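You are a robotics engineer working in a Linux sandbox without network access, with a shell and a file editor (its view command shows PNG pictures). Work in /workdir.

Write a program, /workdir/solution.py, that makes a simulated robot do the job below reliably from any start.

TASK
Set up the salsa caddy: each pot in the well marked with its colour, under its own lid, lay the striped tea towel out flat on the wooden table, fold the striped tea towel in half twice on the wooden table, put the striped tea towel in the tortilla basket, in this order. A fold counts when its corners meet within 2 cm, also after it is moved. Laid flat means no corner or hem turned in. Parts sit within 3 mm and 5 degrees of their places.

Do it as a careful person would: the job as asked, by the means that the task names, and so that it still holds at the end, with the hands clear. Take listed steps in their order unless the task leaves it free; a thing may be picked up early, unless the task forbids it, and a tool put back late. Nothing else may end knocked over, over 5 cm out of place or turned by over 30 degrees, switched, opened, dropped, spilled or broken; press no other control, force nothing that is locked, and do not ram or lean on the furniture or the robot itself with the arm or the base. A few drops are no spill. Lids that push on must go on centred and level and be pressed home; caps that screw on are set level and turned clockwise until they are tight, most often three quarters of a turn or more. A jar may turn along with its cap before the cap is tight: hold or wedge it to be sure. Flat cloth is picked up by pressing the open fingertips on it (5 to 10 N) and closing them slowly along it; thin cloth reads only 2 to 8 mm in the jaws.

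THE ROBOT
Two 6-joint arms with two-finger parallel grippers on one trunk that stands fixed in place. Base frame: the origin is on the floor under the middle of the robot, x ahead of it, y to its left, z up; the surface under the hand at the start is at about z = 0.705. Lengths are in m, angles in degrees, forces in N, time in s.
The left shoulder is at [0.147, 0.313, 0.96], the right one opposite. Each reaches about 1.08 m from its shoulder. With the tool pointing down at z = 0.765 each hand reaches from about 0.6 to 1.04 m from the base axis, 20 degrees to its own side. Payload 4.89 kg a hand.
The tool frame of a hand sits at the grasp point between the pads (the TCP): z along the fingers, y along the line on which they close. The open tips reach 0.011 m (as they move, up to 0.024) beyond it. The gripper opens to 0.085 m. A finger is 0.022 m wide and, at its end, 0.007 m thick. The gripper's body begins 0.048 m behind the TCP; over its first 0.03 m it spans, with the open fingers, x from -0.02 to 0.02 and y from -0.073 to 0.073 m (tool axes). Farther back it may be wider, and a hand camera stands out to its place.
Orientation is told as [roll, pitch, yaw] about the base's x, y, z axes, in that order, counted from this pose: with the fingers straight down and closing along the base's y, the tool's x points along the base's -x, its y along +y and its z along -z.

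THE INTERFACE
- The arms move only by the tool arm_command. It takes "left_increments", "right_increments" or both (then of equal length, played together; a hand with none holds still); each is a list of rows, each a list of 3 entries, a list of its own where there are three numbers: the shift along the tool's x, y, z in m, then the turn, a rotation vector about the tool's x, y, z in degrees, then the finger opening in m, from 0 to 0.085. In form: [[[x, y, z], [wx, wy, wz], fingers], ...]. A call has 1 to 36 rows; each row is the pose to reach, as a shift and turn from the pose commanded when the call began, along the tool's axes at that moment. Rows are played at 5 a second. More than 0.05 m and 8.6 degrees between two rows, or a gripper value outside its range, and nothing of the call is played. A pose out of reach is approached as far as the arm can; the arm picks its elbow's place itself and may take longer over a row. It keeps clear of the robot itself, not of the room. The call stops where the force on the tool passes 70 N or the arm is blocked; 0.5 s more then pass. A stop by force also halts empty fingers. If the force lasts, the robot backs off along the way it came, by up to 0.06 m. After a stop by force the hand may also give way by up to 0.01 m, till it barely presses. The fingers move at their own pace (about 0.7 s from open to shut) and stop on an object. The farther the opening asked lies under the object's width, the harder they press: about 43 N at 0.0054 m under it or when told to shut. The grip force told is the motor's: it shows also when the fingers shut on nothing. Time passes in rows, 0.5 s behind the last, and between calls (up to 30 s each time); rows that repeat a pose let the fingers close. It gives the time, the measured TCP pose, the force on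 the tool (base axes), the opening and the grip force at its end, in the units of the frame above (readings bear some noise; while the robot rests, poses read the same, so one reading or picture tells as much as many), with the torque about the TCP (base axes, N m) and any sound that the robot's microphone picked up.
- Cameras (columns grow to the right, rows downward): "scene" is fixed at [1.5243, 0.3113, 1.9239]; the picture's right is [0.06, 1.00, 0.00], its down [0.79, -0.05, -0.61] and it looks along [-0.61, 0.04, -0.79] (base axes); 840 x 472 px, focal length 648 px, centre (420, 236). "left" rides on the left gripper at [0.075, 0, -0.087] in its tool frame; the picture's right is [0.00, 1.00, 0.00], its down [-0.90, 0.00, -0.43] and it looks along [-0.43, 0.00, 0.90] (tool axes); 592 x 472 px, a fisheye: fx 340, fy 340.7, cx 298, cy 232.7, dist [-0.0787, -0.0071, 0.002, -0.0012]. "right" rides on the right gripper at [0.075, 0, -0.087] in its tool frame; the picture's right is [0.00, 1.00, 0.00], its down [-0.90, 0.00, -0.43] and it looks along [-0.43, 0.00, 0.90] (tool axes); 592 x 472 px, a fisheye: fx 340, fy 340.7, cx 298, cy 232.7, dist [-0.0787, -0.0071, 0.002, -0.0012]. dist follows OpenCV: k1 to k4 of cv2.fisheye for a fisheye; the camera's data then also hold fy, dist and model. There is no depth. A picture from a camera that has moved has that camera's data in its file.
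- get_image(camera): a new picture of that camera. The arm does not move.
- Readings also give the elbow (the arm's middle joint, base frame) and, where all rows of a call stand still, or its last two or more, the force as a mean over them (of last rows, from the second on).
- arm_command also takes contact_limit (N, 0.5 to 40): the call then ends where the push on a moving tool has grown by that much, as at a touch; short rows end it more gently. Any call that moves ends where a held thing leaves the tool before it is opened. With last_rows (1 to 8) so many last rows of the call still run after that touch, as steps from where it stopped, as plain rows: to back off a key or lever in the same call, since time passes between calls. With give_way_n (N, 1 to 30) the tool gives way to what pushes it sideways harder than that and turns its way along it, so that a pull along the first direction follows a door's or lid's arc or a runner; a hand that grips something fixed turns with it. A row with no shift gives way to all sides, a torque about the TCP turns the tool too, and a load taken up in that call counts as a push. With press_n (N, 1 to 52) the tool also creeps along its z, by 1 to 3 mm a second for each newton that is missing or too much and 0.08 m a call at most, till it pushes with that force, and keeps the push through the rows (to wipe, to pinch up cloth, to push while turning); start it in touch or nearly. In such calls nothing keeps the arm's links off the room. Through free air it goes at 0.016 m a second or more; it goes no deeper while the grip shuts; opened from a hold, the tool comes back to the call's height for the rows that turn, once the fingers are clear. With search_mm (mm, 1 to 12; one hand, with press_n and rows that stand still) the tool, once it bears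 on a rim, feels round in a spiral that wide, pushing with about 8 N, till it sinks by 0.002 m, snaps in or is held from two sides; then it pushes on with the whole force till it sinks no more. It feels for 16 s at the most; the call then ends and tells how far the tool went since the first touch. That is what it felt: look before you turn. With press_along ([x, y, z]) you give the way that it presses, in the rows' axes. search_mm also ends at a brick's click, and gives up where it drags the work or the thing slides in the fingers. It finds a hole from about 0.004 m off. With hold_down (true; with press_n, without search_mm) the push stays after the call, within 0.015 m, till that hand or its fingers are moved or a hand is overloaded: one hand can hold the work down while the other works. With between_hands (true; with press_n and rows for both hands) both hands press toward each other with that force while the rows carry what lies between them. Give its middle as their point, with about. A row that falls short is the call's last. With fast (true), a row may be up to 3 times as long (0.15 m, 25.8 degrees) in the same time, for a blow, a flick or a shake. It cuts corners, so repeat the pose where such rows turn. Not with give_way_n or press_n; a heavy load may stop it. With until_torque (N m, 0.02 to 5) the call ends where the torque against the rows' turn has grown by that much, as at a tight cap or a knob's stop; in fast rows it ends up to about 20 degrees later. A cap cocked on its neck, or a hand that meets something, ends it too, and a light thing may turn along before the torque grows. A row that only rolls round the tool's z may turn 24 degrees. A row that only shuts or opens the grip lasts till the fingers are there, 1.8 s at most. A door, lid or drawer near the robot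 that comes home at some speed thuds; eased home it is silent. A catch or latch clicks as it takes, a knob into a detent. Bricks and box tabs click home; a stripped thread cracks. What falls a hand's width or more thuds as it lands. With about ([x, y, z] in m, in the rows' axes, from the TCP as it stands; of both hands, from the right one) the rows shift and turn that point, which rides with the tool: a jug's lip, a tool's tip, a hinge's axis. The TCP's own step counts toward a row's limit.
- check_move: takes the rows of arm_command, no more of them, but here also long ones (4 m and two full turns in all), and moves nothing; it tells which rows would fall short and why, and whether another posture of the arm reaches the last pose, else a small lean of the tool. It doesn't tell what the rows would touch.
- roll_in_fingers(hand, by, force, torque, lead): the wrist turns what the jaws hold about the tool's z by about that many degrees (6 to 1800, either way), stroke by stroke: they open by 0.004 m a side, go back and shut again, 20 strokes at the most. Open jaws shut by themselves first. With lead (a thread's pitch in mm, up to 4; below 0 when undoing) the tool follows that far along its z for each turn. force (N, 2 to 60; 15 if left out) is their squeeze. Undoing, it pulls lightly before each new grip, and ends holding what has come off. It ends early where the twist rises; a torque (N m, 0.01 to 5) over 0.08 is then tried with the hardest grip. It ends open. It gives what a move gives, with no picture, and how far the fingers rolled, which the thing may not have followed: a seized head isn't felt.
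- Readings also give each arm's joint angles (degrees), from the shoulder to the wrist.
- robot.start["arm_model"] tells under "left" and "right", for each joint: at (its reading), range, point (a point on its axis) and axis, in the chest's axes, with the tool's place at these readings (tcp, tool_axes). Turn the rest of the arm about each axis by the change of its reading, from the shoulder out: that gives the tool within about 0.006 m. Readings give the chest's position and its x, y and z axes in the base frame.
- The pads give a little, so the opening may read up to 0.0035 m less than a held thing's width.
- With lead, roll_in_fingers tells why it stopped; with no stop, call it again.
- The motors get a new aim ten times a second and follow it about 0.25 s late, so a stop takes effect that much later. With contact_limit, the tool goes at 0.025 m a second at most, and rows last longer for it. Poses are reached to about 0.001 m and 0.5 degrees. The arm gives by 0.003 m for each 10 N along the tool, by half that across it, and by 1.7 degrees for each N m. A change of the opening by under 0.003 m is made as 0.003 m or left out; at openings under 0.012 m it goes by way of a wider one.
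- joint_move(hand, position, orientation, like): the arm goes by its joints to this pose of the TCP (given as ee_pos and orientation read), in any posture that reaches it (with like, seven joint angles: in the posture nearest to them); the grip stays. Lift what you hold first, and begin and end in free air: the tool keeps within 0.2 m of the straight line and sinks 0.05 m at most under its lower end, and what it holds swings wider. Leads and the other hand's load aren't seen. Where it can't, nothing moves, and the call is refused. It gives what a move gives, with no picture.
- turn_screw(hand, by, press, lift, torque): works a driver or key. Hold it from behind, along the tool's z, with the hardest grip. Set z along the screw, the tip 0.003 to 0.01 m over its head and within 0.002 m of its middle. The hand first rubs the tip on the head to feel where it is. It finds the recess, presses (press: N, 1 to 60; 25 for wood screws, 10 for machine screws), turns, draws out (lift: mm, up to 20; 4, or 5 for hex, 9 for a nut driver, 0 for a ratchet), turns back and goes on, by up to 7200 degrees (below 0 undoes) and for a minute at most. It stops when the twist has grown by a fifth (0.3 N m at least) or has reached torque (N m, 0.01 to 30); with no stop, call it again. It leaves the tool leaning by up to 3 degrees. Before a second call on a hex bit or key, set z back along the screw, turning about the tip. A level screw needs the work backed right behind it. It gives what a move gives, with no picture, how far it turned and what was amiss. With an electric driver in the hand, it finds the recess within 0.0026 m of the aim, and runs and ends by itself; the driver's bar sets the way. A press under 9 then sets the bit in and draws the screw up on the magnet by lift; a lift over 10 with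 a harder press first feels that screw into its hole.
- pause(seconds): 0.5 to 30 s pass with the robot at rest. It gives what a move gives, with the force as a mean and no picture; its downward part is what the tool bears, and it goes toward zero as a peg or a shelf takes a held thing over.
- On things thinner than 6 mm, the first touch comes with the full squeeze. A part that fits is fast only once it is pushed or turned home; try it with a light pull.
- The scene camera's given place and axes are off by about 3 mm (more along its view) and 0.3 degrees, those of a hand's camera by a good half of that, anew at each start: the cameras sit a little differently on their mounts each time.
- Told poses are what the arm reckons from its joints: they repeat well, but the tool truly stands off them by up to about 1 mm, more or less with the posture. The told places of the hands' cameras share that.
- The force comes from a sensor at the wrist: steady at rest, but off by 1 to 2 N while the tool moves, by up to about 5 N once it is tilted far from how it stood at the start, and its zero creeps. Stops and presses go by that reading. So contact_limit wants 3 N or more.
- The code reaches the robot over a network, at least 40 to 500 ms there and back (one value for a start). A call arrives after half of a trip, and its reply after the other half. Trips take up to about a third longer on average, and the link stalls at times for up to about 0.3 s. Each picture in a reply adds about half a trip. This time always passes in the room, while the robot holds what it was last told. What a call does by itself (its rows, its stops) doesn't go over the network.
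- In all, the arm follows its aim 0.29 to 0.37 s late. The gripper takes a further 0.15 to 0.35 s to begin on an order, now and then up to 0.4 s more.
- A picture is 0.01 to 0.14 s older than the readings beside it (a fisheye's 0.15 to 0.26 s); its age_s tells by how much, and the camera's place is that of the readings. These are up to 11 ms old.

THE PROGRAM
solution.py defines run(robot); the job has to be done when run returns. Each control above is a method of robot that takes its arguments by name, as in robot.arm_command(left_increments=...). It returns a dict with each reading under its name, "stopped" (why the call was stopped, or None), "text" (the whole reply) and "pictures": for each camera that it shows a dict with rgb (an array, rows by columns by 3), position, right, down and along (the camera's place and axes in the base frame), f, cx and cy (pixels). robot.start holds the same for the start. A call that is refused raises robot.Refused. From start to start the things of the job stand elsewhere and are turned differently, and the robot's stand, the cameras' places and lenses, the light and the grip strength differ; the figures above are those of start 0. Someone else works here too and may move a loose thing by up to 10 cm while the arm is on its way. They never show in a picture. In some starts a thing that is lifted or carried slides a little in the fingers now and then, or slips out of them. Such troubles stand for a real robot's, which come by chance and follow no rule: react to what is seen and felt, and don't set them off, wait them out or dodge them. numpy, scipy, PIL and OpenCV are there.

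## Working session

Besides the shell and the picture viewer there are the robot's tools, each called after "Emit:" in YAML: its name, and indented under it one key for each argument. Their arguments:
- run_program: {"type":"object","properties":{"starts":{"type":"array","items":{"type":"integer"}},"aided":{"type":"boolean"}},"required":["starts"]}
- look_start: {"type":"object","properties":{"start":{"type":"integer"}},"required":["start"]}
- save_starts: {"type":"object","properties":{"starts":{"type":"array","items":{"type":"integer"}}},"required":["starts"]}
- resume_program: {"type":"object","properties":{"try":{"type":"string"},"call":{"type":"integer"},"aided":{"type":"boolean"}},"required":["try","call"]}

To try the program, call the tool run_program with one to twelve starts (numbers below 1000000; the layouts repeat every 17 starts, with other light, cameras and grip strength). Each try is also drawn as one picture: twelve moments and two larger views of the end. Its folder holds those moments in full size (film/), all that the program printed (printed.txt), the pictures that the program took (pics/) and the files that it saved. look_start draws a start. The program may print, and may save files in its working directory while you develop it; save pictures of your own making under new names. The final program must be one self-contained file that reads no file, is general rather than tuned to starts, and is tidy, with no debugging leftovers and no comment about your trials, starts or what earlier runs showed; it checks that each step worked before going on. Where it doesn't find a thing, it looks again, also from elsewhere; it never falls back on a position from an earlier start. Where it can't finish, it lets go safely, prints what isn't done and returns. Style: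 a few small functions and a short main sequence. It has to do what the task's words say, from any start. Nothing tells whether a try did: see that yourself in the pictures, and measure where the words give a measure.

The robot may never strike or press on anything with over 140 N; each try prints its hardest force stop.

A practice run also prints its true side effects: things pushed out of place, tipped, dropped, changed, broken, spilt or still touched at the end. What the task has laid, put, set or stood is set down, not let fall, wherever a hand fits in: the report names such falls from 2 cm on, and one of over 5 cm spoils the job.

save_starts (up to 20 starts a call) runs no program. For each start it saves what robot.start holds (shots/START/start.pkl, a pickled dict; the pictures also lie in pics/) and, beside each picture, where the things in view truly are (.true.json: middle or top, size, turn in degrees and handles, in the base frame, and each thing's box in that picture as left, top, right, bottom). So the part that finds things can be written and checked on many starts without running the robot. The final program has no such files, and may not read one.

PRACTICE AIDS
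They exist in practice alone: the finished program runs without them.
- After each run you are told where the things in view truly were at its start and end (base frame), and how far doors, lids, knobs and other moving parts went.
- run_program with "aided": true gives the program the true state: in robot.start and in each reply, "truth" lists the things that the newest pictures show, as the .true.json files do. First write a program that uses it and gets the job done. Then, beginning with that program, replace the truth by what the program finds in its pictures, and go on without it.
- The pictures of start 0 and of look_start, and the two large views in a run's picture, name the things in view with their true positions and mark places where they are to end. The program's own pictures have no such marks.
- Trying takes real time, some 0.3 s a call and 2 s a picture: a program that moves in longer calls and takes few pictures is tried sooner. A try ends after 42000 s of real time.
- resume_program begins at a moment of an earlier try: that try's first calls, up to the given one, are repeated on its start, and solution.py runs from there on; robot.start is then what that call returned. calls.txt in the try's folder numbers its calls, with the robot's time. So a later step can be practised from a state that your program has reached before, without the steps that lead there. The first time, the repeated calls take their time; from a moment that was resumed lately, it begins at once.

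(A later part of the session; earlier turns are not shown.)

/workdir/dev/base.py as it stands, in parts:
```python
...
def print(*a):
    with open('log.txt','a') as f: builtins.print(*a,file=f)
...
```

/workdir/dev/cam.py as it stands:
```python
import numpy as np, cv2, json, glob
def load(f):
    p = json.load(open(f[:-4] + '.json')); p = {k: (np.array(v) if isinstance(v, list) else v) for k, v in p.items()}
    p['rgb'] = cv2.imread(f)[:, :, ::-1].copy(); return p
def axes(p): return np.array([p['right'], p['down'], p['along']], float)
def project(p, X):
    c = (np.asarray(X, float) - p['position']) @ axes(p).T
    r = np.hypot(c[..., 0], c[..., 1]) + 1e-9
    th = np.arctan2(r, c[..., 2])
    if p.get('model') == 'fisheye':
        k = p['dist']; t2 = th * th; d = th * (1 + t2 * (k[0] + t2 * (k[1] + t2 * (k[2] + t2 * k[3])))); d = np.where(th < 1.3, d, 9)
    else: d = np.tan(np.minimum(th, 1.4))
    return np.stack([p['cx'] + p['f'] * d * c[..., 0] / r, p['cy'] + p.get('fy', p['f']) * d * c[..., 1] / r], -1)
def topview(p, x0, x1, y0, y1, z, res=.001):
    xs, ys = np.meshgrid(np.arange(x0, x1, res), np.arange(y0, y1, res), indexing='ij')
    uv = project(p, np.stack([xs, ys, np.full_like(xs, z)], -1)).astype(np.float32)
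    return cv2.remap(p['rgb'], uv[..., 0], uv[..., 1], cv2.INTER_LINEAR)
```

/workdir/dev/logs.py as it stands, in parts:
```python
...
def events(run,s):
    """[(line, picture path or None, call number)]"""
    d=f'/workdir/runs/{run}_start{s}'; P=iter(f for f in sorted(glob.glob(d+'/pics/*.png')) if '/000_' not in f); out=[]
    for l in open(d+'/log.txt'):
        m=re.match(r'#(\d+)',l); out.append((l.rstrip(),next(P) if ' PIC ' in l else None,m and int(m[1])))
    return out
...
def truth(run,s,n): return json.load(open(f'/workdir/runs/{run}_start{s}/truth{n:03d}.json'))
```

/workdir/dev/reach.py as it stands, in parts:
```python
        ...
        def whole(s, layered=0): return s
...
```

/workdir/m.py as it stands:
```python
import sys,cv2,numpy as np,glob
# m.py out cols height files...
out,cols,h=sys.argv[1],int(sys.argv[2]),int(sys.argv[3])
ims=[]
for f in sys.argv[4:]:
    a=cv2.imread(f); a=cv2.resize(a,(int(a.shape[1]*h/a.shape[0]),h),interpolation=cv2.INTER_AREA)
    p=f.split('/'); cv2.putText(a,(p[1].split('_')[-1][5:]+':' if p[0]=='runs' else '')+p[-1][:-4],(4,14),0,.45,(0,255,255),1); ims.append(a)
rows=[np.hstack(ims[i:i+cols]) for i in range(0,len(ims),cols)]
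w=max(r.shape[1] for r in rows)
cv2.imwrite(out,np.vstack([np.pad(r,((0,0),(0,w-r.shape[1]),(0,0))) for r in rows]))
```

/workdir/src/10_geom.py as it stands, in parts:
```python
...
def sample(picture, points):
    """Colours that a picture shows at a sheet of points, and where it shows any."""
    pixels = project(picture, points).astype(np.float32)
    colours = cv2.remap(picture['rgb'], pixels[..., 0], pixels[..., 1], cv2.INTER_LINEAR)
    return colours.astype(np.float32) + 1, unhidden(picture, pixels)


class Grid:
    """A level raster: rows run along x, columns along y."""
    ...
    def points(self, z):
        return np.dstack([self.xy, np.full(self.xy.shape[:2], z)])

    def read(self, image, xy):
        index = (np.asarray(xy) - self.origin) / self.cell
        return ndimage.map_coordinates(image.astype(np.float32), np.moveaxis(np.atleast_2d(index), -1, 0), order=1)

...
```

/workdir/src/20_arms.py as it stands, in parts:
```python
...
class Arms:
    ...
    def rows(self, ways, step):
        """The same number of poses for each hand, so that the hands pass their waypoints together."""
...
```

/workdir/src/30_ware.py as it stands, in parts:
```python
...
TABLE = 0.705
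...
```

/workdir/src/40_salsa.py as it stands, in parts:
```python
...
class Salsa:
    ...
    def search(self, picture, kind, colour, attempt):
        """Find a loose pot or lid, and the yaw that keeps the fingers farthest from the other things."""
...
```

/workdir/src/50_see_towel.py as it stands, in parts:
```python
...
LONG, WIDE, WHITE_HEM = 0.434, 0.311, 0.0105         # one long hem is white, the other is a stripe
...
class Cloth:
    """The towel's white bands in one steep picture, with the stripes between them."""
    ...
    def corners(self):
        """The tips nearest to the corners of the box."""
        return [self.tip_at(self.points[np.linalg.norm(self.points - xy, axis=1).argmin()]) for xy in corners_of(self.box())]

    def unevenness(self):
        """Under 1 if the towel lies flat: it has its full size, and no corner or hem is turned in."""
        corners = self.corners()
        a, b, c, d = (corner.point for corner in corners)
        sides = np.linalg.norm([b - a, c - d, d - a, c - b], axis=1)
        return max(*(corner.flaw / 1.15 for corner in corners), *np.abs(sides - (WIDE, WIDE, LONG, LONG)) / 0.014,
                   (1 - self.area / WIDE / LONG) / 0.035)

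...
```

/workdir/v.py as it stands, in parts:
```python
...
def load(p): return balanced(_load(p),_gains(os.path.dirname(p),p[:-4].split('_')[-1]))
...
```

```bash
cd /workdir; P=runs/089_start141/pics; python3 m.py viz/a.png 2 472 $P/112_left.png $P/119_left.png $P/130_left.png $P/132_left.png; cat v.py | head -30; cat mock.py; cat dev/reach.py; cat dev/x.py | head -40
```

```text
"""python3 v.py run start [first [last]] -> viz/a.png: top-down views of all pictures with mask, truth corners"""
import sys,glob; sys.path.insert(0,'dev')
from logs import *
exec(''.join(open(f).read() for f in sorted(glob.glob('src/*.py')))); r3=lambda *a:0; print_=print; print=lambda *a:0
import functools,os
_load=load
@functools.lru_cache(None)
def _gains(d,cam): return colour_gains(_load(f'{d}/000_{cam}.png')) if os.path.exists(f'{d}/000_{cam}.png') else np.ones(3)
def load(p): return balanced(_load(p),_gains(os.path.dirname(p),p[:-4].split('_')[-1]))
def top(png,T,ex,yc,label,mask=True,cell=.002,X=(-.02,.42),Y=.33):
    p=load(png); g=Grid((ex+X[0],ex+X[1]-1e-4),(yc-Y,yc+Y-1e-4),cell)
    im=np.ascontiguousarray(np.uint8((sample(p,g.points(TABLE+.002))[0]-1).clip(0,255))[...,::-1]); px=lambda q:tuple(int(round(a)) for a in ((np.array(q[:2])-g.origin)/g.cell)[::-1])
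    if mask:
        c=Cloth(p,Grid((ex,ex+.36),(yc-.28,yc+.28),.002))
        for q in c.grid.border(c.mask): cv2.circle(im,px(q),0,(255,0,0))
        if c.area>.003:
            for h in c.long_hems()[:1]: cv2.line(im,px(h.right),px(h.left),(255,0,255),1)
            for k in c.tips():
                if k.flaw<2.5: cv2.putText(im,f'{k.flaw:.1f}',px(k.point+.03*k.inward+(0,-.012)),0,.35,(0,0,0))
    for t in T:
        if 'towel' in t['name']:
            for k,q in enumerate(t['own_corners']): cv2.putText(im,str(k),px(q),0,.35,(0,90,0)); cv2.circle(im,px(q),1,(0,255,0),-1)
            label+=f" {t['lies_open']}"
    cv2.putText(im,label,(2,11),0,.4,(0,255,255)); return im
def sheet(ims,cols):
    ims=ims+[0*ims[0]]*(-len(ims)%cols); cv2.imwrite('viz/a.png',np.vstack([np.hstack(ims[i:i+cols]) for i in range(0,len(ims),cols)]))
def room(run,s):
    t=[t for t in json.load(open(f'shots/{int(s)%17}/pics/000_scene.true.json'))['things'] if t['name']=='wooden table'][0]['top']; return t[0]-.35,t[1]+.256
def marked(run,s,lo,hi,**k):
    E=events(run,s); ex,yc=room(run,s); out=[]
"""smoke test: python3 mock.py START  (kinematic mock; pictures are the start's)"""
import pickle,json,sys,os,runpy,numpy as np
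from scipy.spatial.transform import Rotation as Rot
sys.path.insert(0,'/workdir/dev'); import kin
n=int(sys.argv[1]); S=pickle.load(open(f'/workdir/shots/{n}/start.pkl','rb')); T=json.load(open(f'/workdir/shots/{n}/pics/000_scene.true.json'))['things']
D=np.diag([-1.,1,-1])
class R:
    class Refused(Exception): pass
    def __init__(s):
        s.start=dict(S,truth=T); s.t=0; s.p={h:(np.array(S[h+'_ee_pos']),kin.ori(*S[h+'_orientation']),.085) for h in('left','right')}; s.q={h:None for h in s.p}
    def reply(s):
        r=dict(t=s.t,stopped=None,text='',truth=T)
        for h,(p,A,g) in s.p.items():
            r.update({h+'_ee_pos':p.round(4).tolist(),h+'_orientation':Rot.from_matrix(A@D).as_euler('xyz',degrees=True).round(1).tolist(),h+'_ft_force':[0,0,0],h+'_mean force':[0,0,0],h+'_moment':[0,0,0],h+'_opening':round(max(g,.003),4),h+'_grasp_force':0})
        return r
    def arm_command(s,**k):
        L={len(v) for a,v in k.items() if 'incr' in a}; assert len(L)==1 and 1<=min(L)<=36,L
        json.dumps(k)
        for h in s.p:
            if h+'_increments' in k:
                p0,A0,_=s.p[h]; a,B=np.zeros(3),np.eye(3)
                for i,(d,w,g) in enumerate(k[h+'_increments']):
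                    if i%8==7: s.q[h]=kin.ik(h,p0+A0@a,A0@B,s.q[h])[0]
                    W=Rot.from_rotvec(w,degrees=True).as_matrix(); assert np.linalg.norm(d-a)<=.05 and np.degrees(Rot.from_matrix(B.T@W).magnitude())<=8.6 and 0<=g<=.085,(d,a,w,g); a,B=np.array(d),W
                s.p[h]=(p0+A0@a,A0@B,g); s.q[h],e=kin.ik(h,s.p[h][0],s.p[h][1],s.q[h])
                if e>.002: print('UNREACHABLE',h,s.p[h][0].round(3),round(e,3),s.q[h].round())
        s.t+=.2*min(L)+.5; return s.reply()
    def pause(s,seconds): s.t+=seconds; return s.reply()
    def get_image(s,camera): return dict(pictures={camera:S['pictures'][camera]},truth=T,text='',stopped=None)
os.makedirs(f'/tmp/mock_start{n}',exist_ok=True); os.chdir(f'/tmp/mock_start{n}'); open('log.txt','w')
r=R(); runpy.run_path('/workdir/solution.py')['run'](r); print('ok, t',round(r.t))

def run(robot):
    arms = Arms(robot)
    class Fake:
        def __init__(s, c, w, l): s.c = np.array(c); s.w, s.l = w, l; s.area = 1; s.points = s.c[None]
        def box(s): return Box(s.c, 0, np.array([s.w, s.l]))
        def whole(s, layered=0): return s
        def measures(s, *a): return True
        def white_side(s): return ray(90)
        def stripes(s, xy): return 90
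        def halving_line(s, inset=0): return s.c + np.outer((-1, 1), ray(0)) * (s.w / 2 - np.array(inset))[..., None]
        def pinch_spot(s, p, angles, m): return p + .02 * unit(s.c - p), angles[0]
        def tips(s): return [Tip(s.c + d, -unit(d), 0, 0, 1, .2) for d in ((.14, .2), (-.14, -.2), (.14, -.2), (-.14, .2))]
    global Cloth, find_step, find_basket, find_table_edge
    find_step = lambda picture, point, *a: point
    Towel.holds = lambda s, h: arms.aim[h].opening < .001
    opening = arms.opening; arms.opening = lambda h: max(opening(h), .0032)
    for ex, yc, bx, by in ((.486, .169, .944, .252), (.486, .12, .961, .187), (.436, .22, .924, .313), (.386, .27, .87, .339), (.336, .12, .79, .19)):
        print('layout', ex, yc)
        find_table_edge = lambda p: ex; find_basket = lambda p, near: Box(np.array([bx, by]), 5, BASKET)
        t = Towel(arms, Caddy({'red': np.array([ex + .14, yc + .33])}, ray(0)))
        find_basket = lambda p, near: Box(near, 0, BASKET); t.make_room()
        f = Fake((ex + .16, yc), WIDE, LONG); Cloth = lambda *a: f
        def go(name, *a):
            print('  ', name)
            try: t.look(); getattr(t, name)(*a)
            except Lost: print('   lost'); t.put_down()
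        f.pinch_spot = lambda p, angles, m: (p + .02 * unit(f.c - p), angles[0]); go('open_up', f, 0)
        go('fold', f.halving_line(.016), FOLDS[0]); f = Fake((ex + .16, yc), LONG / 2, WIDE); go('fold', t.bare_hem(f), FOLDS[1]); f = Fake((ex + .123, yc - .025), *PACKET)
        f.corner_gap = lambda *a: 0; t.check_corners(f); f.c = t.crest[0] + (.173, 0)
        go('stow'); t.make_room()
        t.look_in_basket(); f.c = t.basket.middle; print('   fetch'); t.fetch(f); t.slide_basket(t.home)
def r3(v, n=3): return ''

# helpers for resumed experiments
colour_gains = lambda picture: np.ones(3)
def begin(robot):
    robot.start.setdefault('pictures', {}); [robot.start['pictures'].setdefault(h, None) for h in SIDE]
    robot = Logged(robot); arms = Arms(robot)
    if not robot.things('wooden table') or not robot.things('striped tea towel'): robot.get_image(camera='left')
    tx, ty, _ = (robot.things('wooden table') or [{'top': (.686, -.136, 0)}])[0]['top']
    t = Towel(arms, Caddy({'red': np.array([tx - .346 + .14, ty + .256 + .33])}, ray(0)))
    for b in robot.things('tortilla basket'):
        if 'top' in b: t.basket = Box(np.array(b['top'][:2]), b['yaw'] + 90, BASKET)
    return robot, arms, t
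def own(robot): return np.array(robot.things('striped tea towel')[0]['own_corners'])
def say(robot, arms, what):
    c = own(robot); V = lambda i, j: np.round(1000 * (c[i] - c[j])).astype(int).tolist(); D = lambda i, j: round(1000 * np.linalg.norm(c[i] - c[j]))
    pairs = [(i, j) for i in range(4) for j in range(i) if D(i, j) < 130]
    builtins.print(f'#{robot.n}', what, 'w', arms.opening('left'), arms.opening('right'), 'z', np.round(1000 * c[:, 2] - 705).astype(int).tolist(), ' '.join(f'{i}{j}:{V(i, j)}'.replace(' ', '') for i, j in pairs))
def pair(middle, angle, half, z=None, lean=0):
    return {hand: To((lambda xy: xy if z is None else at(xy, z))(np.add(middle, side * half * ray(angle))), angle, None, side * lean * at(ray(angle + 90), 0)) for hand, side in SIDE.items()}
def ways(*pairs): return {hand: [p[hand] for p in pairs] for hand in SIDE}
def land(robot, t, middle, angle, half, length, x, lean=0, push=0.035):
    arms, high = t.arms, TOUCH + length + 0.035
    t.carry(ways(pair(middle, angle, half, high, lean)), 0.025); say(robot, arms, 'hang')
    back = (max(t.edge - 0.05, 0.3), t.y)
    t.carry(ways(*[pair(middle + (back - middle) * k / 4, angle + (90 - angle) * k / 4, half, high, lean) for k in range(1, 5)], pair(back, 90, half, TOUCH + 0.07, lean)), 0.025); say(robot, arms, 'beyond')
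    t.carry(ways(pair((t.edge + 0.03, t.y), 90, half, TOUCH + 0.03, lean), pair((t.edge + x - 0.025, t.y), 90, half, TOUCH + 0.025, lean), pair((t.edge + x, t.y), 90, half, TOUCH + 0.008, lean)), 0.02); say(robot, arms, 'drawn')
    arms.move({hand: [To(opening=0.02)] for hand in SIDE})
    arms.move(ways(pair((t.edge + x + push, t.y), 90, half, TOUCH + 0.008, lean)), step=0.012)
    t.rise(); say(robot, arms, 'released')
def nip(robot, t, hand, xy, yaw, force, opening, rows=1, lean=None, until=0.012):
    arms = t.arms; M = lambda *w, **k: arms.move({hand: list(w)}, **k)
    M(*[To(at(xy, TOUCH + r), yaw, opening, lean) for r in (0.08, 0.02)])
    M(arms.above(hand, -0.03), step=0.005, contact_limit=4)
    M(*[To()] * (2 + int(force > 12) * 4), press_n=force); z = arms.position(hand)[2]; f = arms.force(hand)[2]
    M(*[To(opening=o) for o in np.linspace(opening, until, rows + 1)[1:]], press_n=force); w = arms.opening(hand); f2 = arms.force(hand)[2]
    M(arms.above(hand, 0.003 + 0.0003 * max(force - 8, 0))._replace(opening=0))
    M(arms.above(hand, 0.04), step=0.015)
    say(robot, arms, f'F{force} o{opening} rows{rows} z{z} f{f},{f2} w{w}')
def unnip(t, hand, opening):
    arms = t.arms; M = lambda *w, **k: arms.move({hand: list(w)}, **k)
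```

View /workdir/viz/a.png

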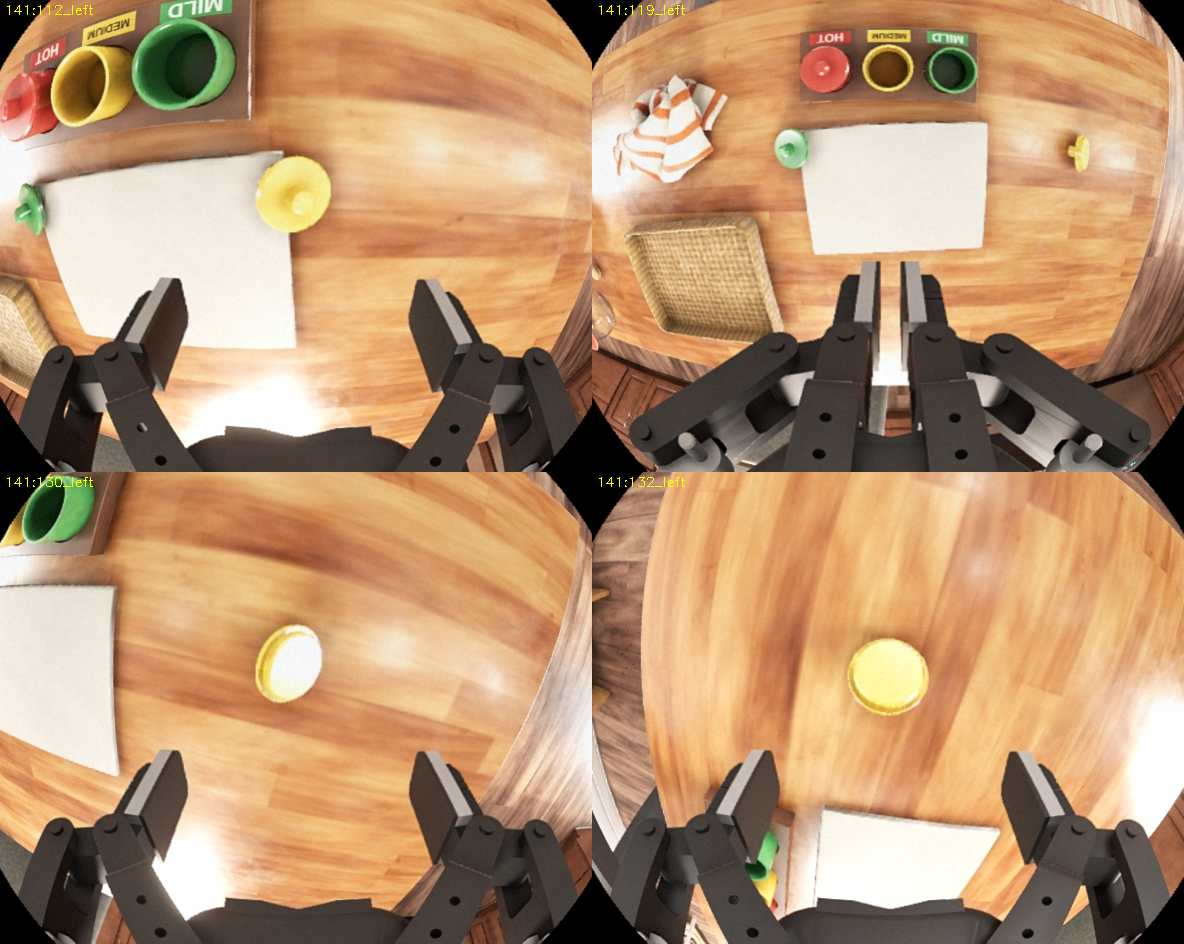

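```bash
cd /workdir; cat dev/logs.py; sed -n 1,14p t50.py; cat dev/kin.py; cat > t59.py <<'E'
# all nearly flat LOOKs: picture, truth corners
import pickle
exec(open('v.py').read().split('def top')[0])
import re
out=[]
for d in sorted(glob.glob('runs/08[09]_start*')):
    run,s=d[5:8],d.split('start')[1]; E=events(run,s); last=None; pic=None
    for i,(l,p,m) in enumerate(E):
        if 'TOWEL' in l: last=np.array(json.loads(re.search(r'(\[\[.*\]\])',l)[1]))
        if p: pic=(p,m)
        if l.startswith('LOOK') and float(l.split()[1][1:-1])>.9:
            T=[t for t in truth(run,s,pic[1]) if 'towel' in t['name']]
            nxt=[x for x,_,_ in E[i+1:i+3] if x.startswith('DO')]
            if T: out.append(dict(run=run,s=s,n=pic[1],png=pic[0],c=np.array(T[0]['own_corners']),open=T[0]['lies_open'],do=nxt[0] if nxt else 'FOLD',look=l))
pickle.dump(out,open('/tmp/flat.pkl','wb')); print_(len(out))
E
python3 t59.py
```

```text
import glob,re,json,sys,numpy as np
sys.path.insert(0,'/workdir/dev')
from cam import load
def events(run,s):
    """[(line, picture path or None, call number)]"""
    d=f'/workdir/runs/{run}_start{s}'; P=iter(f for f in sorted(glob.glob(d+'/pics/*.png')) if '/000_' not in f); out=[]
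    for l in open(d+'/log.txt'):
        m=re.match(r'#(\d+)',l); out.append((l.rstrip(),next(P) if ' PIC ' in l else None,m and int(m[1])))
    return out
def pos(l): return np.array(json.loads(re.search(r' [lr] (\[.*?\])',l)[1]))
def truth(run,s,n): return json.load(open(f'/workdir/runs/{run}_start{s}/truth{n:03d}.json'))
import sys,glob,json,re; sys.path.insert(0,'dev')
from logs import *
import cv2,os
src=''.join(open(f).read() for f in sorted(glob.glob('src/*.py'))); r3=lambda v,n=3: np.round(np.asarray(v,float),n).tolist()
exec(src)
def cases(runs):
    for run in runs:
      for d in sorted(glob.glob(f'runs/{run}_start*')):
        s=d.split('start')[1]; E=events(run,s); last=None
        g={h:colour_gains(load(f'{d}/pics/000_{h}.png')) for h in SIDE} if glob.glob(d+'/pics/000_left.png') else None
        for i,(l,p,n) in enumerate(E):
            if l.startswith('OBLIQUE'):
                p,n=[(p,n) for l,p,n in E[i:] if p][int(os.environ.get("V",0))*(not l.endswith("3"))]
                T=[t for t in truth(run,s,n) if 'towel' in t['name']][0]
import numpy as np, pickle
from scipy.spatial.transform import Rotation as Rot
from scipy.optimize import least_squares
DOWN = np.diag([-1.0, 1.0, -1.0])
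def ori(roll=0, pitch=0, yaw=0):
    return Rot.from_euler('xyz', [roll, pitch, yaw], degrees=True).as_matrix() @ DOWN
S = pickle.load(open('/workdir/shots/0/start.pkl', 'rb'))
M = S['arm_model']; CH = np.array(S['chest position'])
IDX = [0, 1, 3, 4, 5, 6]
def fk(h, q):
    m = M[h]; R = np.eye(3); t = np.zeros(3); pts = []
    for i, a in zip(IDX, q):
        p = np.array(m['point'][i]); ax = np.array(m['axis'][i])
        pts.append(R @ p + t + CH)
        r = Rot.from_rotvec(ax * np.radians(a - m['at'][i])).as_matrix()
        t = t + R @ (p - r @ p); R = R @ r
    return R @ np.array(m['tcp']) + t + CH, R @ np.array(m['tool_axes']).T, np.array(pts)
def ik(h, p, R, q0=None):
    m = M[h]; q0 = np.array([m['at'][i] for i in IDX]) if q0 is None else q0
    lo = np.array([m['range'][i][0] for i in IDX]); hi = np.array([m['range'][i][1] for i in IDX])
    def f(q):
        a, A, _ = fk(h, q)
        return np.r_[a - p, .3 * Rot.from_matrix(A.T @ R).as_rotvec()]
    r = least_squares(f, np.clip(q0, lo + .01, hi - .01), bounds=(lo, hi))
    return r.x, np.linalg.norm(r.fun)
if __name__ == '__main__':
    np.set_printoptions(precision=3, suppress=True)
    print(fk('right', [37.4, 59.7, 61.2, 120.9, 89.7, 37.3]))
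    for h, p, o in [('right', [.567, .221, 1.132], (0, 0, 0)), ('right', [.55, .1, 1.25], (45, 0, 0)), ('right', [.55, .1, 1.25], (0, 0, 0)),('right', [.55, .1, 1.25], (60, 0, 0)),
                    ('left', [.55, .3, 1.25], (0, 0, 0)), ('left', [.96, .19, .74], (0, 0, 0)), ('left', [.96, .19, .74], (0, -20, 0)), ('left', [.25, .4, .8], (0, 0, 0)),('left', [.3, .35, 1.0], (0, 0, 0)), ('right', [.25, -.05, .8], (0, 0, 0)), ('left', [.467, .45, .76], (0, 0, 0))]:
        q, e = ik(h, np.array(p), ori(*o)); print(h, p, o, q, round(e, 4))
111
```

```bash
cd /workdir; cat > t60.py <<'E'
import pickle
exec(open('v.py').read().split('def top')[0])
D=pickle.load(open('/tmp/flat.pkl','rb')); rows=[]
for d in D:
    p=load(d['png']); x,y,_=p['position']; ex=x+.075-.175; G=Grid((ex,ex+.36),(y-.275,y+.275),.002); W=Cloth(p,G).whole()
    F=Grid((ex-.02,ex+.4),(y-.29,y+.29),.0007); im=sample(p,F.points(TABLE+.002))[0][...,::-1].clip(0,255).astype(np.uint8)
    C=W.corners(); pts=np.array([c.point for c in C]); sides=[np.linalg.norm(pts[i]-pts[(i+1)%4]) for i in range(4)]
    for j,t in enumerate(C):
        k=np.linalg.norm(d['c'][:,:2]-t.point,axis=1).argmin(); c=d['c'][k]
        inn=(c[:2]-t.point)@t.inward; cut=np.linalg.norm(W.points-t.point,axis=1).min()
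        u,v=((t.point+.012*t.inward-F.origin)/F.cell).astype(int); crop=np.pad(im,((60,60),(60,60),(0,0)))[u+20:u+100,v+20:v+100].copy()
        q=((c[:2]-F.origin)/F.cell).astype(int)-(u-40,v-40); cv2.circle(crop,(int(q[1]),int(q[0])),1,(0,200,0),-1)
        rows.append(dict(id=f"{d['s']}#{d['n']}",j=j,k=k,inn=inn,z=c[2]-.705,cut=cut,flaw=t.flaw,crop=crop,do=d['do'],u=W.unevenness(),sides=sides,area=W.area/LONG/WIDE,open=d['open']))
pickle.dump(rows,open('/tmp/corners.pkl','wb'))
E
python3 t60.py; python3 - <<'E'
import pickle,numpy as np
R=pickle.load(open('/tmp/corners.pkl','rb'))
R2=[r for r in R if r['flaw']<2]
print('inn bins vs flaw')
for lo,hi in((-20,2),(2,4),(4,6),(6,8),(8,11),(11,15),(15,25),(25,60)):
    s=[r for r in R2 if lo<=1000*r['inn']<hi]
    if s: print(lo,hi,len(s),'cut',np.percentile([1000*r['cut'] for r in s],(0,10,50,90,100)).round(1),'flaw',np.percentile([r['flaw'] for r in s],(0,10,50,90,100)).round(2),'z',np.percentile([1000*r['z'] for r in s],(0,50,100)).round())
print('looks with u<1.6')
for i in range(0,len(R),4):
    q=R[i:i+4]
    if q[0]['u']<1.6: print(q[0]['id'],q[0]['do'][:9],'u%.2f'%q[0]['u'],'a%.3f'%q[0]['area'],q[0]['open'],'inn',[round(1000*r['inn']) for r in q],'z',[round(1000*r['z']) for r in q],'cut',[round(1000*r['cut']) for r in q],'fl',[round(float(r['flaw']),1) for r in q],'s',np.rint(1000*(np.array(q[0]['sides'])-(.311,.434,.311,.434))).astype(int).tolist())
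E
```

```text
inn bins vs flaw
-20 2 291 cut [0.  0.8 2.3 4.6 8.7] flaw [0.47 0.6  0.75 0.97 1.77] z [ 1.  1. 16.]
2 4 46 cut [0.2 1.  2.5 4.5 8.1] flaw [0.46 0.51 0.63 0.81 1.01] z [ 1.  2. 14.]
4 6 33 cut [0.7 1.4 2.9 4.3 6.4] flaw [0.46 0.53 0.61 0.83 0.93] z [ 1.  2. 13.]
6 8 8 cut [1.4 1.8 3.4 5.4 6. ] flaw [0.58 0.6  0.69 0.8  0.87] z [1. 2. 5.]
8 11 6 cut [ 5.   5.4  6.1  9.  10. ] flaw [0.73 0.76 0.81 1.13 1.25] z [ 1. 12. 18.]
11 15 8 cut [ 7.5  8.7 10.5 11.7 12.9] flaw [0.94 1.09 1.36 1.7  1.92] z [ 1.  1. 15.]
15 25 28 cut [ 0.7  2.4 11.  14.  15.2] flaw [0.63 0.85 1.39 1.75 1.9 ] z [ 1.  1. 21.]
25 60 6 cut [ 0.7  1.7  5.8 12.6 15.8] flaw [0.99 1.02 1.28 1.74 1.98] z [1. 1. 4.]
looks with u<1.6
86#82 DO hem 1. u0.99 a0.965 0.95 inn [2, -5, -2, 2] z [1, 1, 2, 4] cut [3, 1, 7, 3] fl [0.6, 0.7, 0.9, 0.8] s [-1, -13, -3, -12]
86#96 DO hem 1. u1.31 a0.954 0.95 inn [4, -7, -4, 3] z [1, 1, 1, 4] cut [5, 0, 7, 4] fl [0.9, 0.8, 1.5, 0.6] s [-7, -18, -4, -12]
86#110 DO hem 1. u0.94 a0.967 0.97 inn [3, -4, -6, 2] z [1, 4, 1, 4] cut [5, 2, 5, 1] fl [0.6, 0.8, 0.9, 0.7] s [-4, -11, -7, -10]
86#124 FOLD u0.78 a0.980 0.97 inn [3, -1, -9, 1] z [1, 5, 1, 4] cut [3, 4, 2, 3] fl [0.5, 0.8, 0.6, 0.7] s [0, -11, -10, -7]
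87#208 FOLD u0.73 a0.995 0.98 inn [1, 4, 4, -5] z [1, 4, 9, 2] cut [7, 3, 4, 2] fl [0.8, 0.6, 0.8, 0.5] s [3, -5, -10, -5]
88#96 FOLD u0.97 a0.985 0.98 inn [2, -8, -9, -2] z [1, 1, 1, 1] cut [0, 1, 2, 3] fl [0.6, 0.9, 0.7, 0.6] s [-9, -14, -4, -4]
89#99 DO hem 1. u1.07 a1.004 0.97 inn [3, -4, -5, -1] z [1, 1, 5, 1] cut [2, 1, 2, 1] fl [0.6, 1.1, 0.8, 0.6] s [-1, -15, -2, -1]
89#113 FOLD u0.65 a1.010 1.0 inn [5, -1, -5, 0] z [1, 1, 4, 1] cut [3, 3, 2, 1] fl [0.6, 0.6, 0.8, 0.6] s [0, -6, -3, -1]
90#76 DO hem 1. u1.08 a0.988 0.97 inn [-2, 2, 1, -3] z [1, 1, 3, 1] cut [1, 4, 4, 1] fl [0.8, 0.5, 0.8, 0.7] s [-15, -5, -1, -2]
90#90 FOLD u0.67 a1.012 0.99 inn [0, 0, -1, -2] z [1, 1, 2, 1] cut [0, 3, 2, 1] fl [0.7, 0.7, 0.8, 0.6] s [-5, -2, 1, -1]
92#76 FOLD u0.68 a1.000 0.99 inn [1, -2, -8, 0] z [1, 2, 2, 1] cut [2, 3, 1, 2] fl [0.6, 0.6, 0.8, 0.6] s [-1, -10, 1, -4]
93#74 FOLD u0.79 a0.994 1.0 inn [-1, -8, -1, -2] z [1, 1, 2, 1] cut [3, 1, 4, 2] fl [0.6, 0.9, 0.6, 0.7] s [-11, -7, -1, -4]
94#90 FOLD u0.95 a0.985 0.98 inn [2, -2, -6, -2] z [1, 12, 1, 1] cut [1, 2, 3, 1] fl [0.6, 0.8, 0.6, 0.8] s [-13, -8, -8, -5]
94#255 FOLD u0.99 a0.995 1.0 inn [7, -10, -11, 0] z [2, 4, 1, 1] cut [3, 3, 4, 5] fl [0.7, 0.8, 0.7, 0.8] s [-7, -7, -14, 0]
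95#76 DO hem -1 u1.17 a1.005 0.99 inn [5, -8, -5, 3] z [1, 1, 1, 1] cut [4, 1, 2, 5] fl [0.5, 1.1, 0.9, 0.7] s [-16, -13, 5, 2]
95#90 FOLD u0.77 a1.009 1.0 inn [3, -4, -4, 1] z [2, 3, 1, 1] cut [2, 1, 3, 2] fl [0.6, 0.9, 0.8, 0.7] s [-8, -7, -3, -2]
96#77 FOLD u1.02 a1.013 1.0 inn [-2, -10, 0, 0] z [1, 2, 3, 1] cut [1, 1, 3, 0] fl [0.6, 1.2, 0.9, 0.7] s [-14, -6, -2, -1]
96#227 DO hem 1. u1.20 a0.981 0.96 inn [1, -2, -11, 1] z [1, 1, 7, 1] cut [3, 3, 1, 2] fl [0.7, 0.8, 1.2, 0.8] s [-2, -7, -17, -8]
96#241 FOLD u0.77 a1.015 1.0 inn [0, -6, 1, 1] z [1, 1, 5, 1] cut [2, 1, 1, 2] fl [0.7, 0.7, 0.9, 0.8] s [-4, -4, 2, 1]
97#113 DO hem 1. u1.35 a1.006 0.99 inn [-1, 24, -1, 0] z [2, 1, 2, 1] cut [2, 4, 2, 2] fl [0.6, 1.0, 0.9, 0.8] s [-19, -5, 1, -5]
97#127 DO hem -1 u1.33 a1.004 0.99 inn [-2, 23, -5, 1] z [3, 1, 2, 1] cut [2, 7, 1, 4] fl [0.7, 0.9, 0.9, 0.9] s [-19, -10, 0, 1]
97#141 FOLD u1.02 a1.009 1.0 inn [-2, 29, -4, 0] z [6, 1, 1, 1] cut [2, 9, 2, 4] fl [0.7, 1.2, 0.9, 0.9] s [-11, -8, -3, 0]
138#197 FOLD u0.64 a0.997 0.98 inn [-1, 2, -2, -3] z [3, 13, 1, 1] cut [1, 1, 4, 3] fl [0.6, 0.6, 0.6, 0.7] s [-5, -6, -6, -6]
138#351 DO hem 1. u1.45 a0.971 0.98 inn [4, -6, -6, 2] z [1, 1, 1, 16] cut [2, 1, 8, 2] fl [0.5, 0.8, 1.0, 0.7] s [-8, -11, -20, -10]
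138#365 DO hem 1. u1.08 a0.991 0.98 inn [5, -5, -8, 11] z [1, 1, 2, 14] cut [4, 2, 2, 10] fl [0.5, 0.7, 0.6, 1.2] s [-6, -7, -5, -6]
138#379 DO stroke u1.22 a0.998 0.98 inn [3, -4, -7, 14] z [1, 1, 5, 15] cut [3, 2, 1, 11] fl [0.5, 0.6, 0.7, 1.4] s [-1, -11, -3, -4]
138#384 FOLD u0.73 a0.998 0.98 inn [5, -3, -7, 8] z [1, 1, 5, 14] cut [4, 1, 1, 6] fl [0.6, 0.8, 0.7, 0.7] s [0, -8, -5, -3]
139#153 FOLD u0.97 a0.996 0.99 inn [1, -7, -1, 2] z [1, 1, 3, 1] cut [3, 1, 4, 2] fl [0.5, 1.0, 0.8, 0.8] s [-14, -6, 4, 0]
139#243 FOLD u0.78 a0.999 0.99 inn [-4, -3, -1, -4] z [4, 2, 3, 1] cut [1, 0, 1, 2] fl [0.6, 0.7, 0.8, 0.9] s [0, -9, -8, -5]
139#356 FOLD u1.00 a1.003 0.98 inn [0, -4, -7, -1] z [1, 1, 6, 4] cut [2, 2, 0, 1] fl [0.7, 0.8, 0.8, 0.9] s [-6, -14, -8, 0]
140#203 FOLD u0.70 a0.994 0.97 inn [6, -3, -3, 2] z [6, 1, 6, 2] cut [2, 2, 5, 3] fl [0.6, 0.8, 0.7, 0.8] s [-3, -3, -4, -2]
140#366 FOLD u0.66 a1.002 0.98 inn [3, 0, -3, 0] z [2, 3, 1, 2] cut [1, 2, 4, 3] fl [0.6, 0.8, 0.6, 0.8] s [-5, -3, -4, -2]
142#197 FOLD u0.88 a1.017 0.99 inn [0, 0, 1, 0] z [4, 3, 1, 2] cut [2, 3, 2, 1] fl [1.0, 0.7, 0.8, 0.8] s [-5, 1, -1, -3]
142#424 DO hem 1. u0.69 a1.003 0.98 inn [5, -4, -4, 4] z [1, 7, 6, 6] cut [3, 5, 3, 2] fl [0.5, 0.8, 0.7, 0.7] s [-5, -4, -1, 0]
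142#438 DO hem 1. u0.85 a0.983 0.95 inn [7, -1, -5, 5] z [1, 9, 5, 5] cut [2, 3, 3, 2] fl [0.6, 0.9, 0.7, 0.7] s [-7, -12, -2, -2]
142#452 FOLD u0.71 a0.986 0.96 inn [4, -5, -2, 4] z [1, 7, 4, 5] cut [2, 0, 3, 3] fl [0.6, 0.8, 0.8, 0.6] s [-1, -10, 1, -8]
143#393 DO stroke u1.21 a1.013 0.98 inn [5, 17, -3, 18] z [5, 1, 3, 21] cut [2, 11, 5, 10] fl [0.7, 1.4, 0.6, 1.2] s [-3, -2, 0, -7]
143#398 DO hem 1. u1.45 a1.011 0.98 inn [4, 18, -2, 18] z [5, 1, 3, 21] cut [3, 13, 4, 9] fl [0.6, 1.7, 0.7, 1.2] s [1, -3, 0, -7]
143#412 DO hem -1 u1.37 a1.004 0.98 inn [8, 19, -4, 17] z [5, 1, 2, 21] cut [4, 13, 3, 11] fl [0.8, 1.6, 0.6, 1.4] s [-3, -4, 3, -8]
143#426 FOLD u1.32 a1.012 0.98 inn [4, 18, -4, 5] z [5, 1, 2, 13] cut [3, 12, 3, 3] fl [0.7, 1.5, 0.9, 0.9] s [4, -10, 3, -11]
144#171 FOLD u0.83 a1.000 1.0 inn [-2, -4, 0, 1] z [4, 1, 2, 1] cut [2, 2, 5, 3] fl [0.6, 1.0, 0.7, 0.7] s [-7, -6, 2, -3]
144#261 DO hem 1. u1.58 a0.968 0.96 inn [-4, 1, -2, -5] z [1, 1, 1, 1] cut [4, 4, 9, 1] fl [0.6, 0.6, 1.1, 0.9] s [2, -22, -16, -5]
144#289 DO hem -1 u1.47 a0.988 0.98 inn [-6, -1, 0, -8] z [2, 1, 1, 1] cut [1, 1, 2, 1] fl [0.7, 0.7, 0.7, 1.2] s [-2, -21, -5, -11]
144#303 DO hem -1 u1.17 a0.991 0.98 inn [-6, -1, -1, -5] z [2, 1, 1, 1] cut [2, 1, 2, 2] fl [0.7, 0.7, 0.7, 1.0] s [-6, -16, -3, -9]
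144#317 DO hem -1 u1.06 a0.984 1.0 inn [-5, -3, 0, -7] z [2, 1, 1, 1] cut [3, 1, 2, 1] fl [0.6, 0.7, 0.8, 1.0] s [-7, -15, -5, -7]
144#331 DO stroke u1.25 a0.990 0.98 inn [-4, -2, 0, -9] z [2, 1, 1, 1] cut [3, 2, 2, 1] fl [0.5, 0.7, 0.7, 1.2] s [-1, -18, -6, -10]
144#336 DO hem 1. u1.11 a0.996 0.98 inn [-6, -3, 1, -7] z [3, 1, 1, 1] cut [2, 1, 3, 2] fl [0.6, 0.6, 0.6, 1.0] s [-3, -16, -1, -9]
144#350 FOLD u0.87 a1.006 1.0 inn [-7, 2, 1, -6] z [1, 1, 1, 1] cut [1, 5, 3, 2] fl [0.7, 0.7, 0.9, 1.0] s [2, -5, 1, -12]
145#217 DO stroke u1.08 a1.006 0.99 inn [2, 10, -5, -8] z [1, 18, 1, 1] cut [2, 10, 3, 0] fl [0.7, 1.2, 0.7, 0.5] s [-2, -10, 0, -5]
145#222 FOLD u0.75 a1.013 1.0 inn [2, 4, -4, -6] z [1, 14, 1, 1] cut [3, 5, 3, 1] fl [0.7, 0.8, 0.9, 0.7] s [3, -5, 0, -4]
145#372 DO hem 1. u1.11 a0.976 0.97 inn [1, -5, 0, -5] z [1, 1, 5, 1] cut [3, 3, 5, 1] fl [0.7, 1.2, 1.3, 0.8] s [-15, -14, 0, -3]
145#386 FOLD u0.67 a0.989 0.97 inn [1, 1, -3, -4] z [1, 4, 1, 1] cut [3, 1, 6, 3] fl [0.7, 0.7, 0.8, 0.7] s [-3, -8, -7, -1]
146#223 FOLD u0.83 a1.006 0.98 inn [5, -1, -4, -2] z [1, 2, 1, 3] cut [4, 4, 5, 2] fl [0.5, 0.6, 1.0, 0.8] s [-6, -3, -4, -4]
147#187 FOLD u0.67 a0.999 0.99 inn [-1, -8, 1, 1] z [1, 1, 2, 1] cut [4, 1, 4, 4] fl [0.6, 0.7, 0.8, 0.6] s [-6, -4, 2, -3]
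147#438 FOLD u0.96 a0.985 0.98 inn [-4, -2, 0, 1] z [1, 11, 3, 1] cut [2, 1, 1, 3] fl [0.8, 0.7, 0.7, 0.7] s [-9, -13, 3, -7]
148#177 DO hem 1. u0.94 a0.978 0.96 inn [3, 19, -6, -1] z [1, 1, 2, 1] cut [3, 7, 3, 2] fl [0.6, 0.9, 0.9, 0.9] s [-13, -13, -5, -8]
148#191 DO stroke u1.22 a1.000 0.99 inn [3, 15, -7, 1] z [1, 1, 3, 1] cut [2, 11, 5, 3] fl [0.6, 1.4, 0.7, 0.7] s [-1, -15, -2, -3]
148#196 DO hem 1. u1.33 a1.003 0.99 inn [4, 17, -6, 1] z [1, 1, 3, 1] cut [3, 12, 3, 2] fl [0.6, 1.5, 0.6, 0.7] s [2, -11, -1, -2]
148#210 FOLD u1.21 a0.992 0.99 inn [4, 14, -7, 1] z [1, 1, 2, 1] cut [1, 11, 4, 1] fl [0.6, 1.4, 0.6, 0.8] s [-6, -13, -4, -6]
148#328 DO stroke u1.39 a0.995 0.99 inn [2, 19, -4, -5] z [2, 1, 1, 1] cut [2, 13, 4, 1] fl [0.6, 1.6, 0.9, 0.8] s [-4, -12, -3, -9]
148#361 DO stroke u1.30 a0.996 0.99 inn [3, 17, -5, -4] z [2, 1, 1, 1] cut [1, 12, 3, 1] fl [0.5, 1.5, 0.7, 0.7] s [-6, -14, 1, -9]
148#380 DO open u1.21 a0.993 0.99 inn [2, 19, -4, -4] z [2, 1, 1, 1] cut [2, 11, 1, 1] fl [0.7, 1.4, 0.6, 0.6] s [-6, -15, -3, -8]
148#433 DO hem 1. u1.48 a0.986 0.97 inn [0, 19, -4, -6] z [2, 1, 1, 1] cut [1, 14, 3, 1] fl [0.5, 1.7, 0.9, 0.9] s [-9, -10, -10, -11]
149#199 DO hem -1 u1.43 a0.960 0.95 inn [-4, -1, -10, -1] z [1, 4, 4, 1] cut [0, 3, 1, 4] fl [0.6, 0.8, 0.9, 0.7] s [0, -20, -16, -7]
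149#213 FOLD u0.81 a1.002 0.99 inn [-4, -2, 2, -1] z [1, 6, 4, 1] cut [1, 1, 2, 3] fl [0.9, 0.7, 0.8, 0.6] s [-11, -6, 1, -4]
149#411 FOLD u0.68 a1.003 0.99 inn [1, -1, 4, -1] z [10, 5, 5, 1] cut [4, 3, 3, 4] fl [0.5, 0.6, 0.7, 0.7] s [-3, -10, -2, -1]
```

```bash
cd /workdir; python3 - <<'E'
import pickle,numpy as np,cv2
R=pickle.load(open('/tmp/corners.pkl','rb'))
ear=[r for r in R if r['u']<1.7 and r['inn']>.0075]; ok=sorted([r for r in R if r['u']<1.7 and r['inn']<=.0075],key=lambda r:-r['cut'])[:48-len(ear)]
ims=[]
for r in ear+ok:
    a=cv2.resize(r['crop'],(150,150),interpolation=cv2.INTER_CUBIC); cv2.putText(a,f"{r['id']}",(2,11),0,.4,(255,0,0)); cv2.putText(a,f"i{1000*r['inn']:.0f} z{1000*r['z']:.0f} c{1000*r['cut']:.0f}",(2,145),0,.42,(255,0,0)); ims.append(a)
cv2.imwrite('viz/a.png',np.vstack([np.hstack(ims[i:i+8]) for i in range(0,48,8)]))
E
```

```text
(no output)
```

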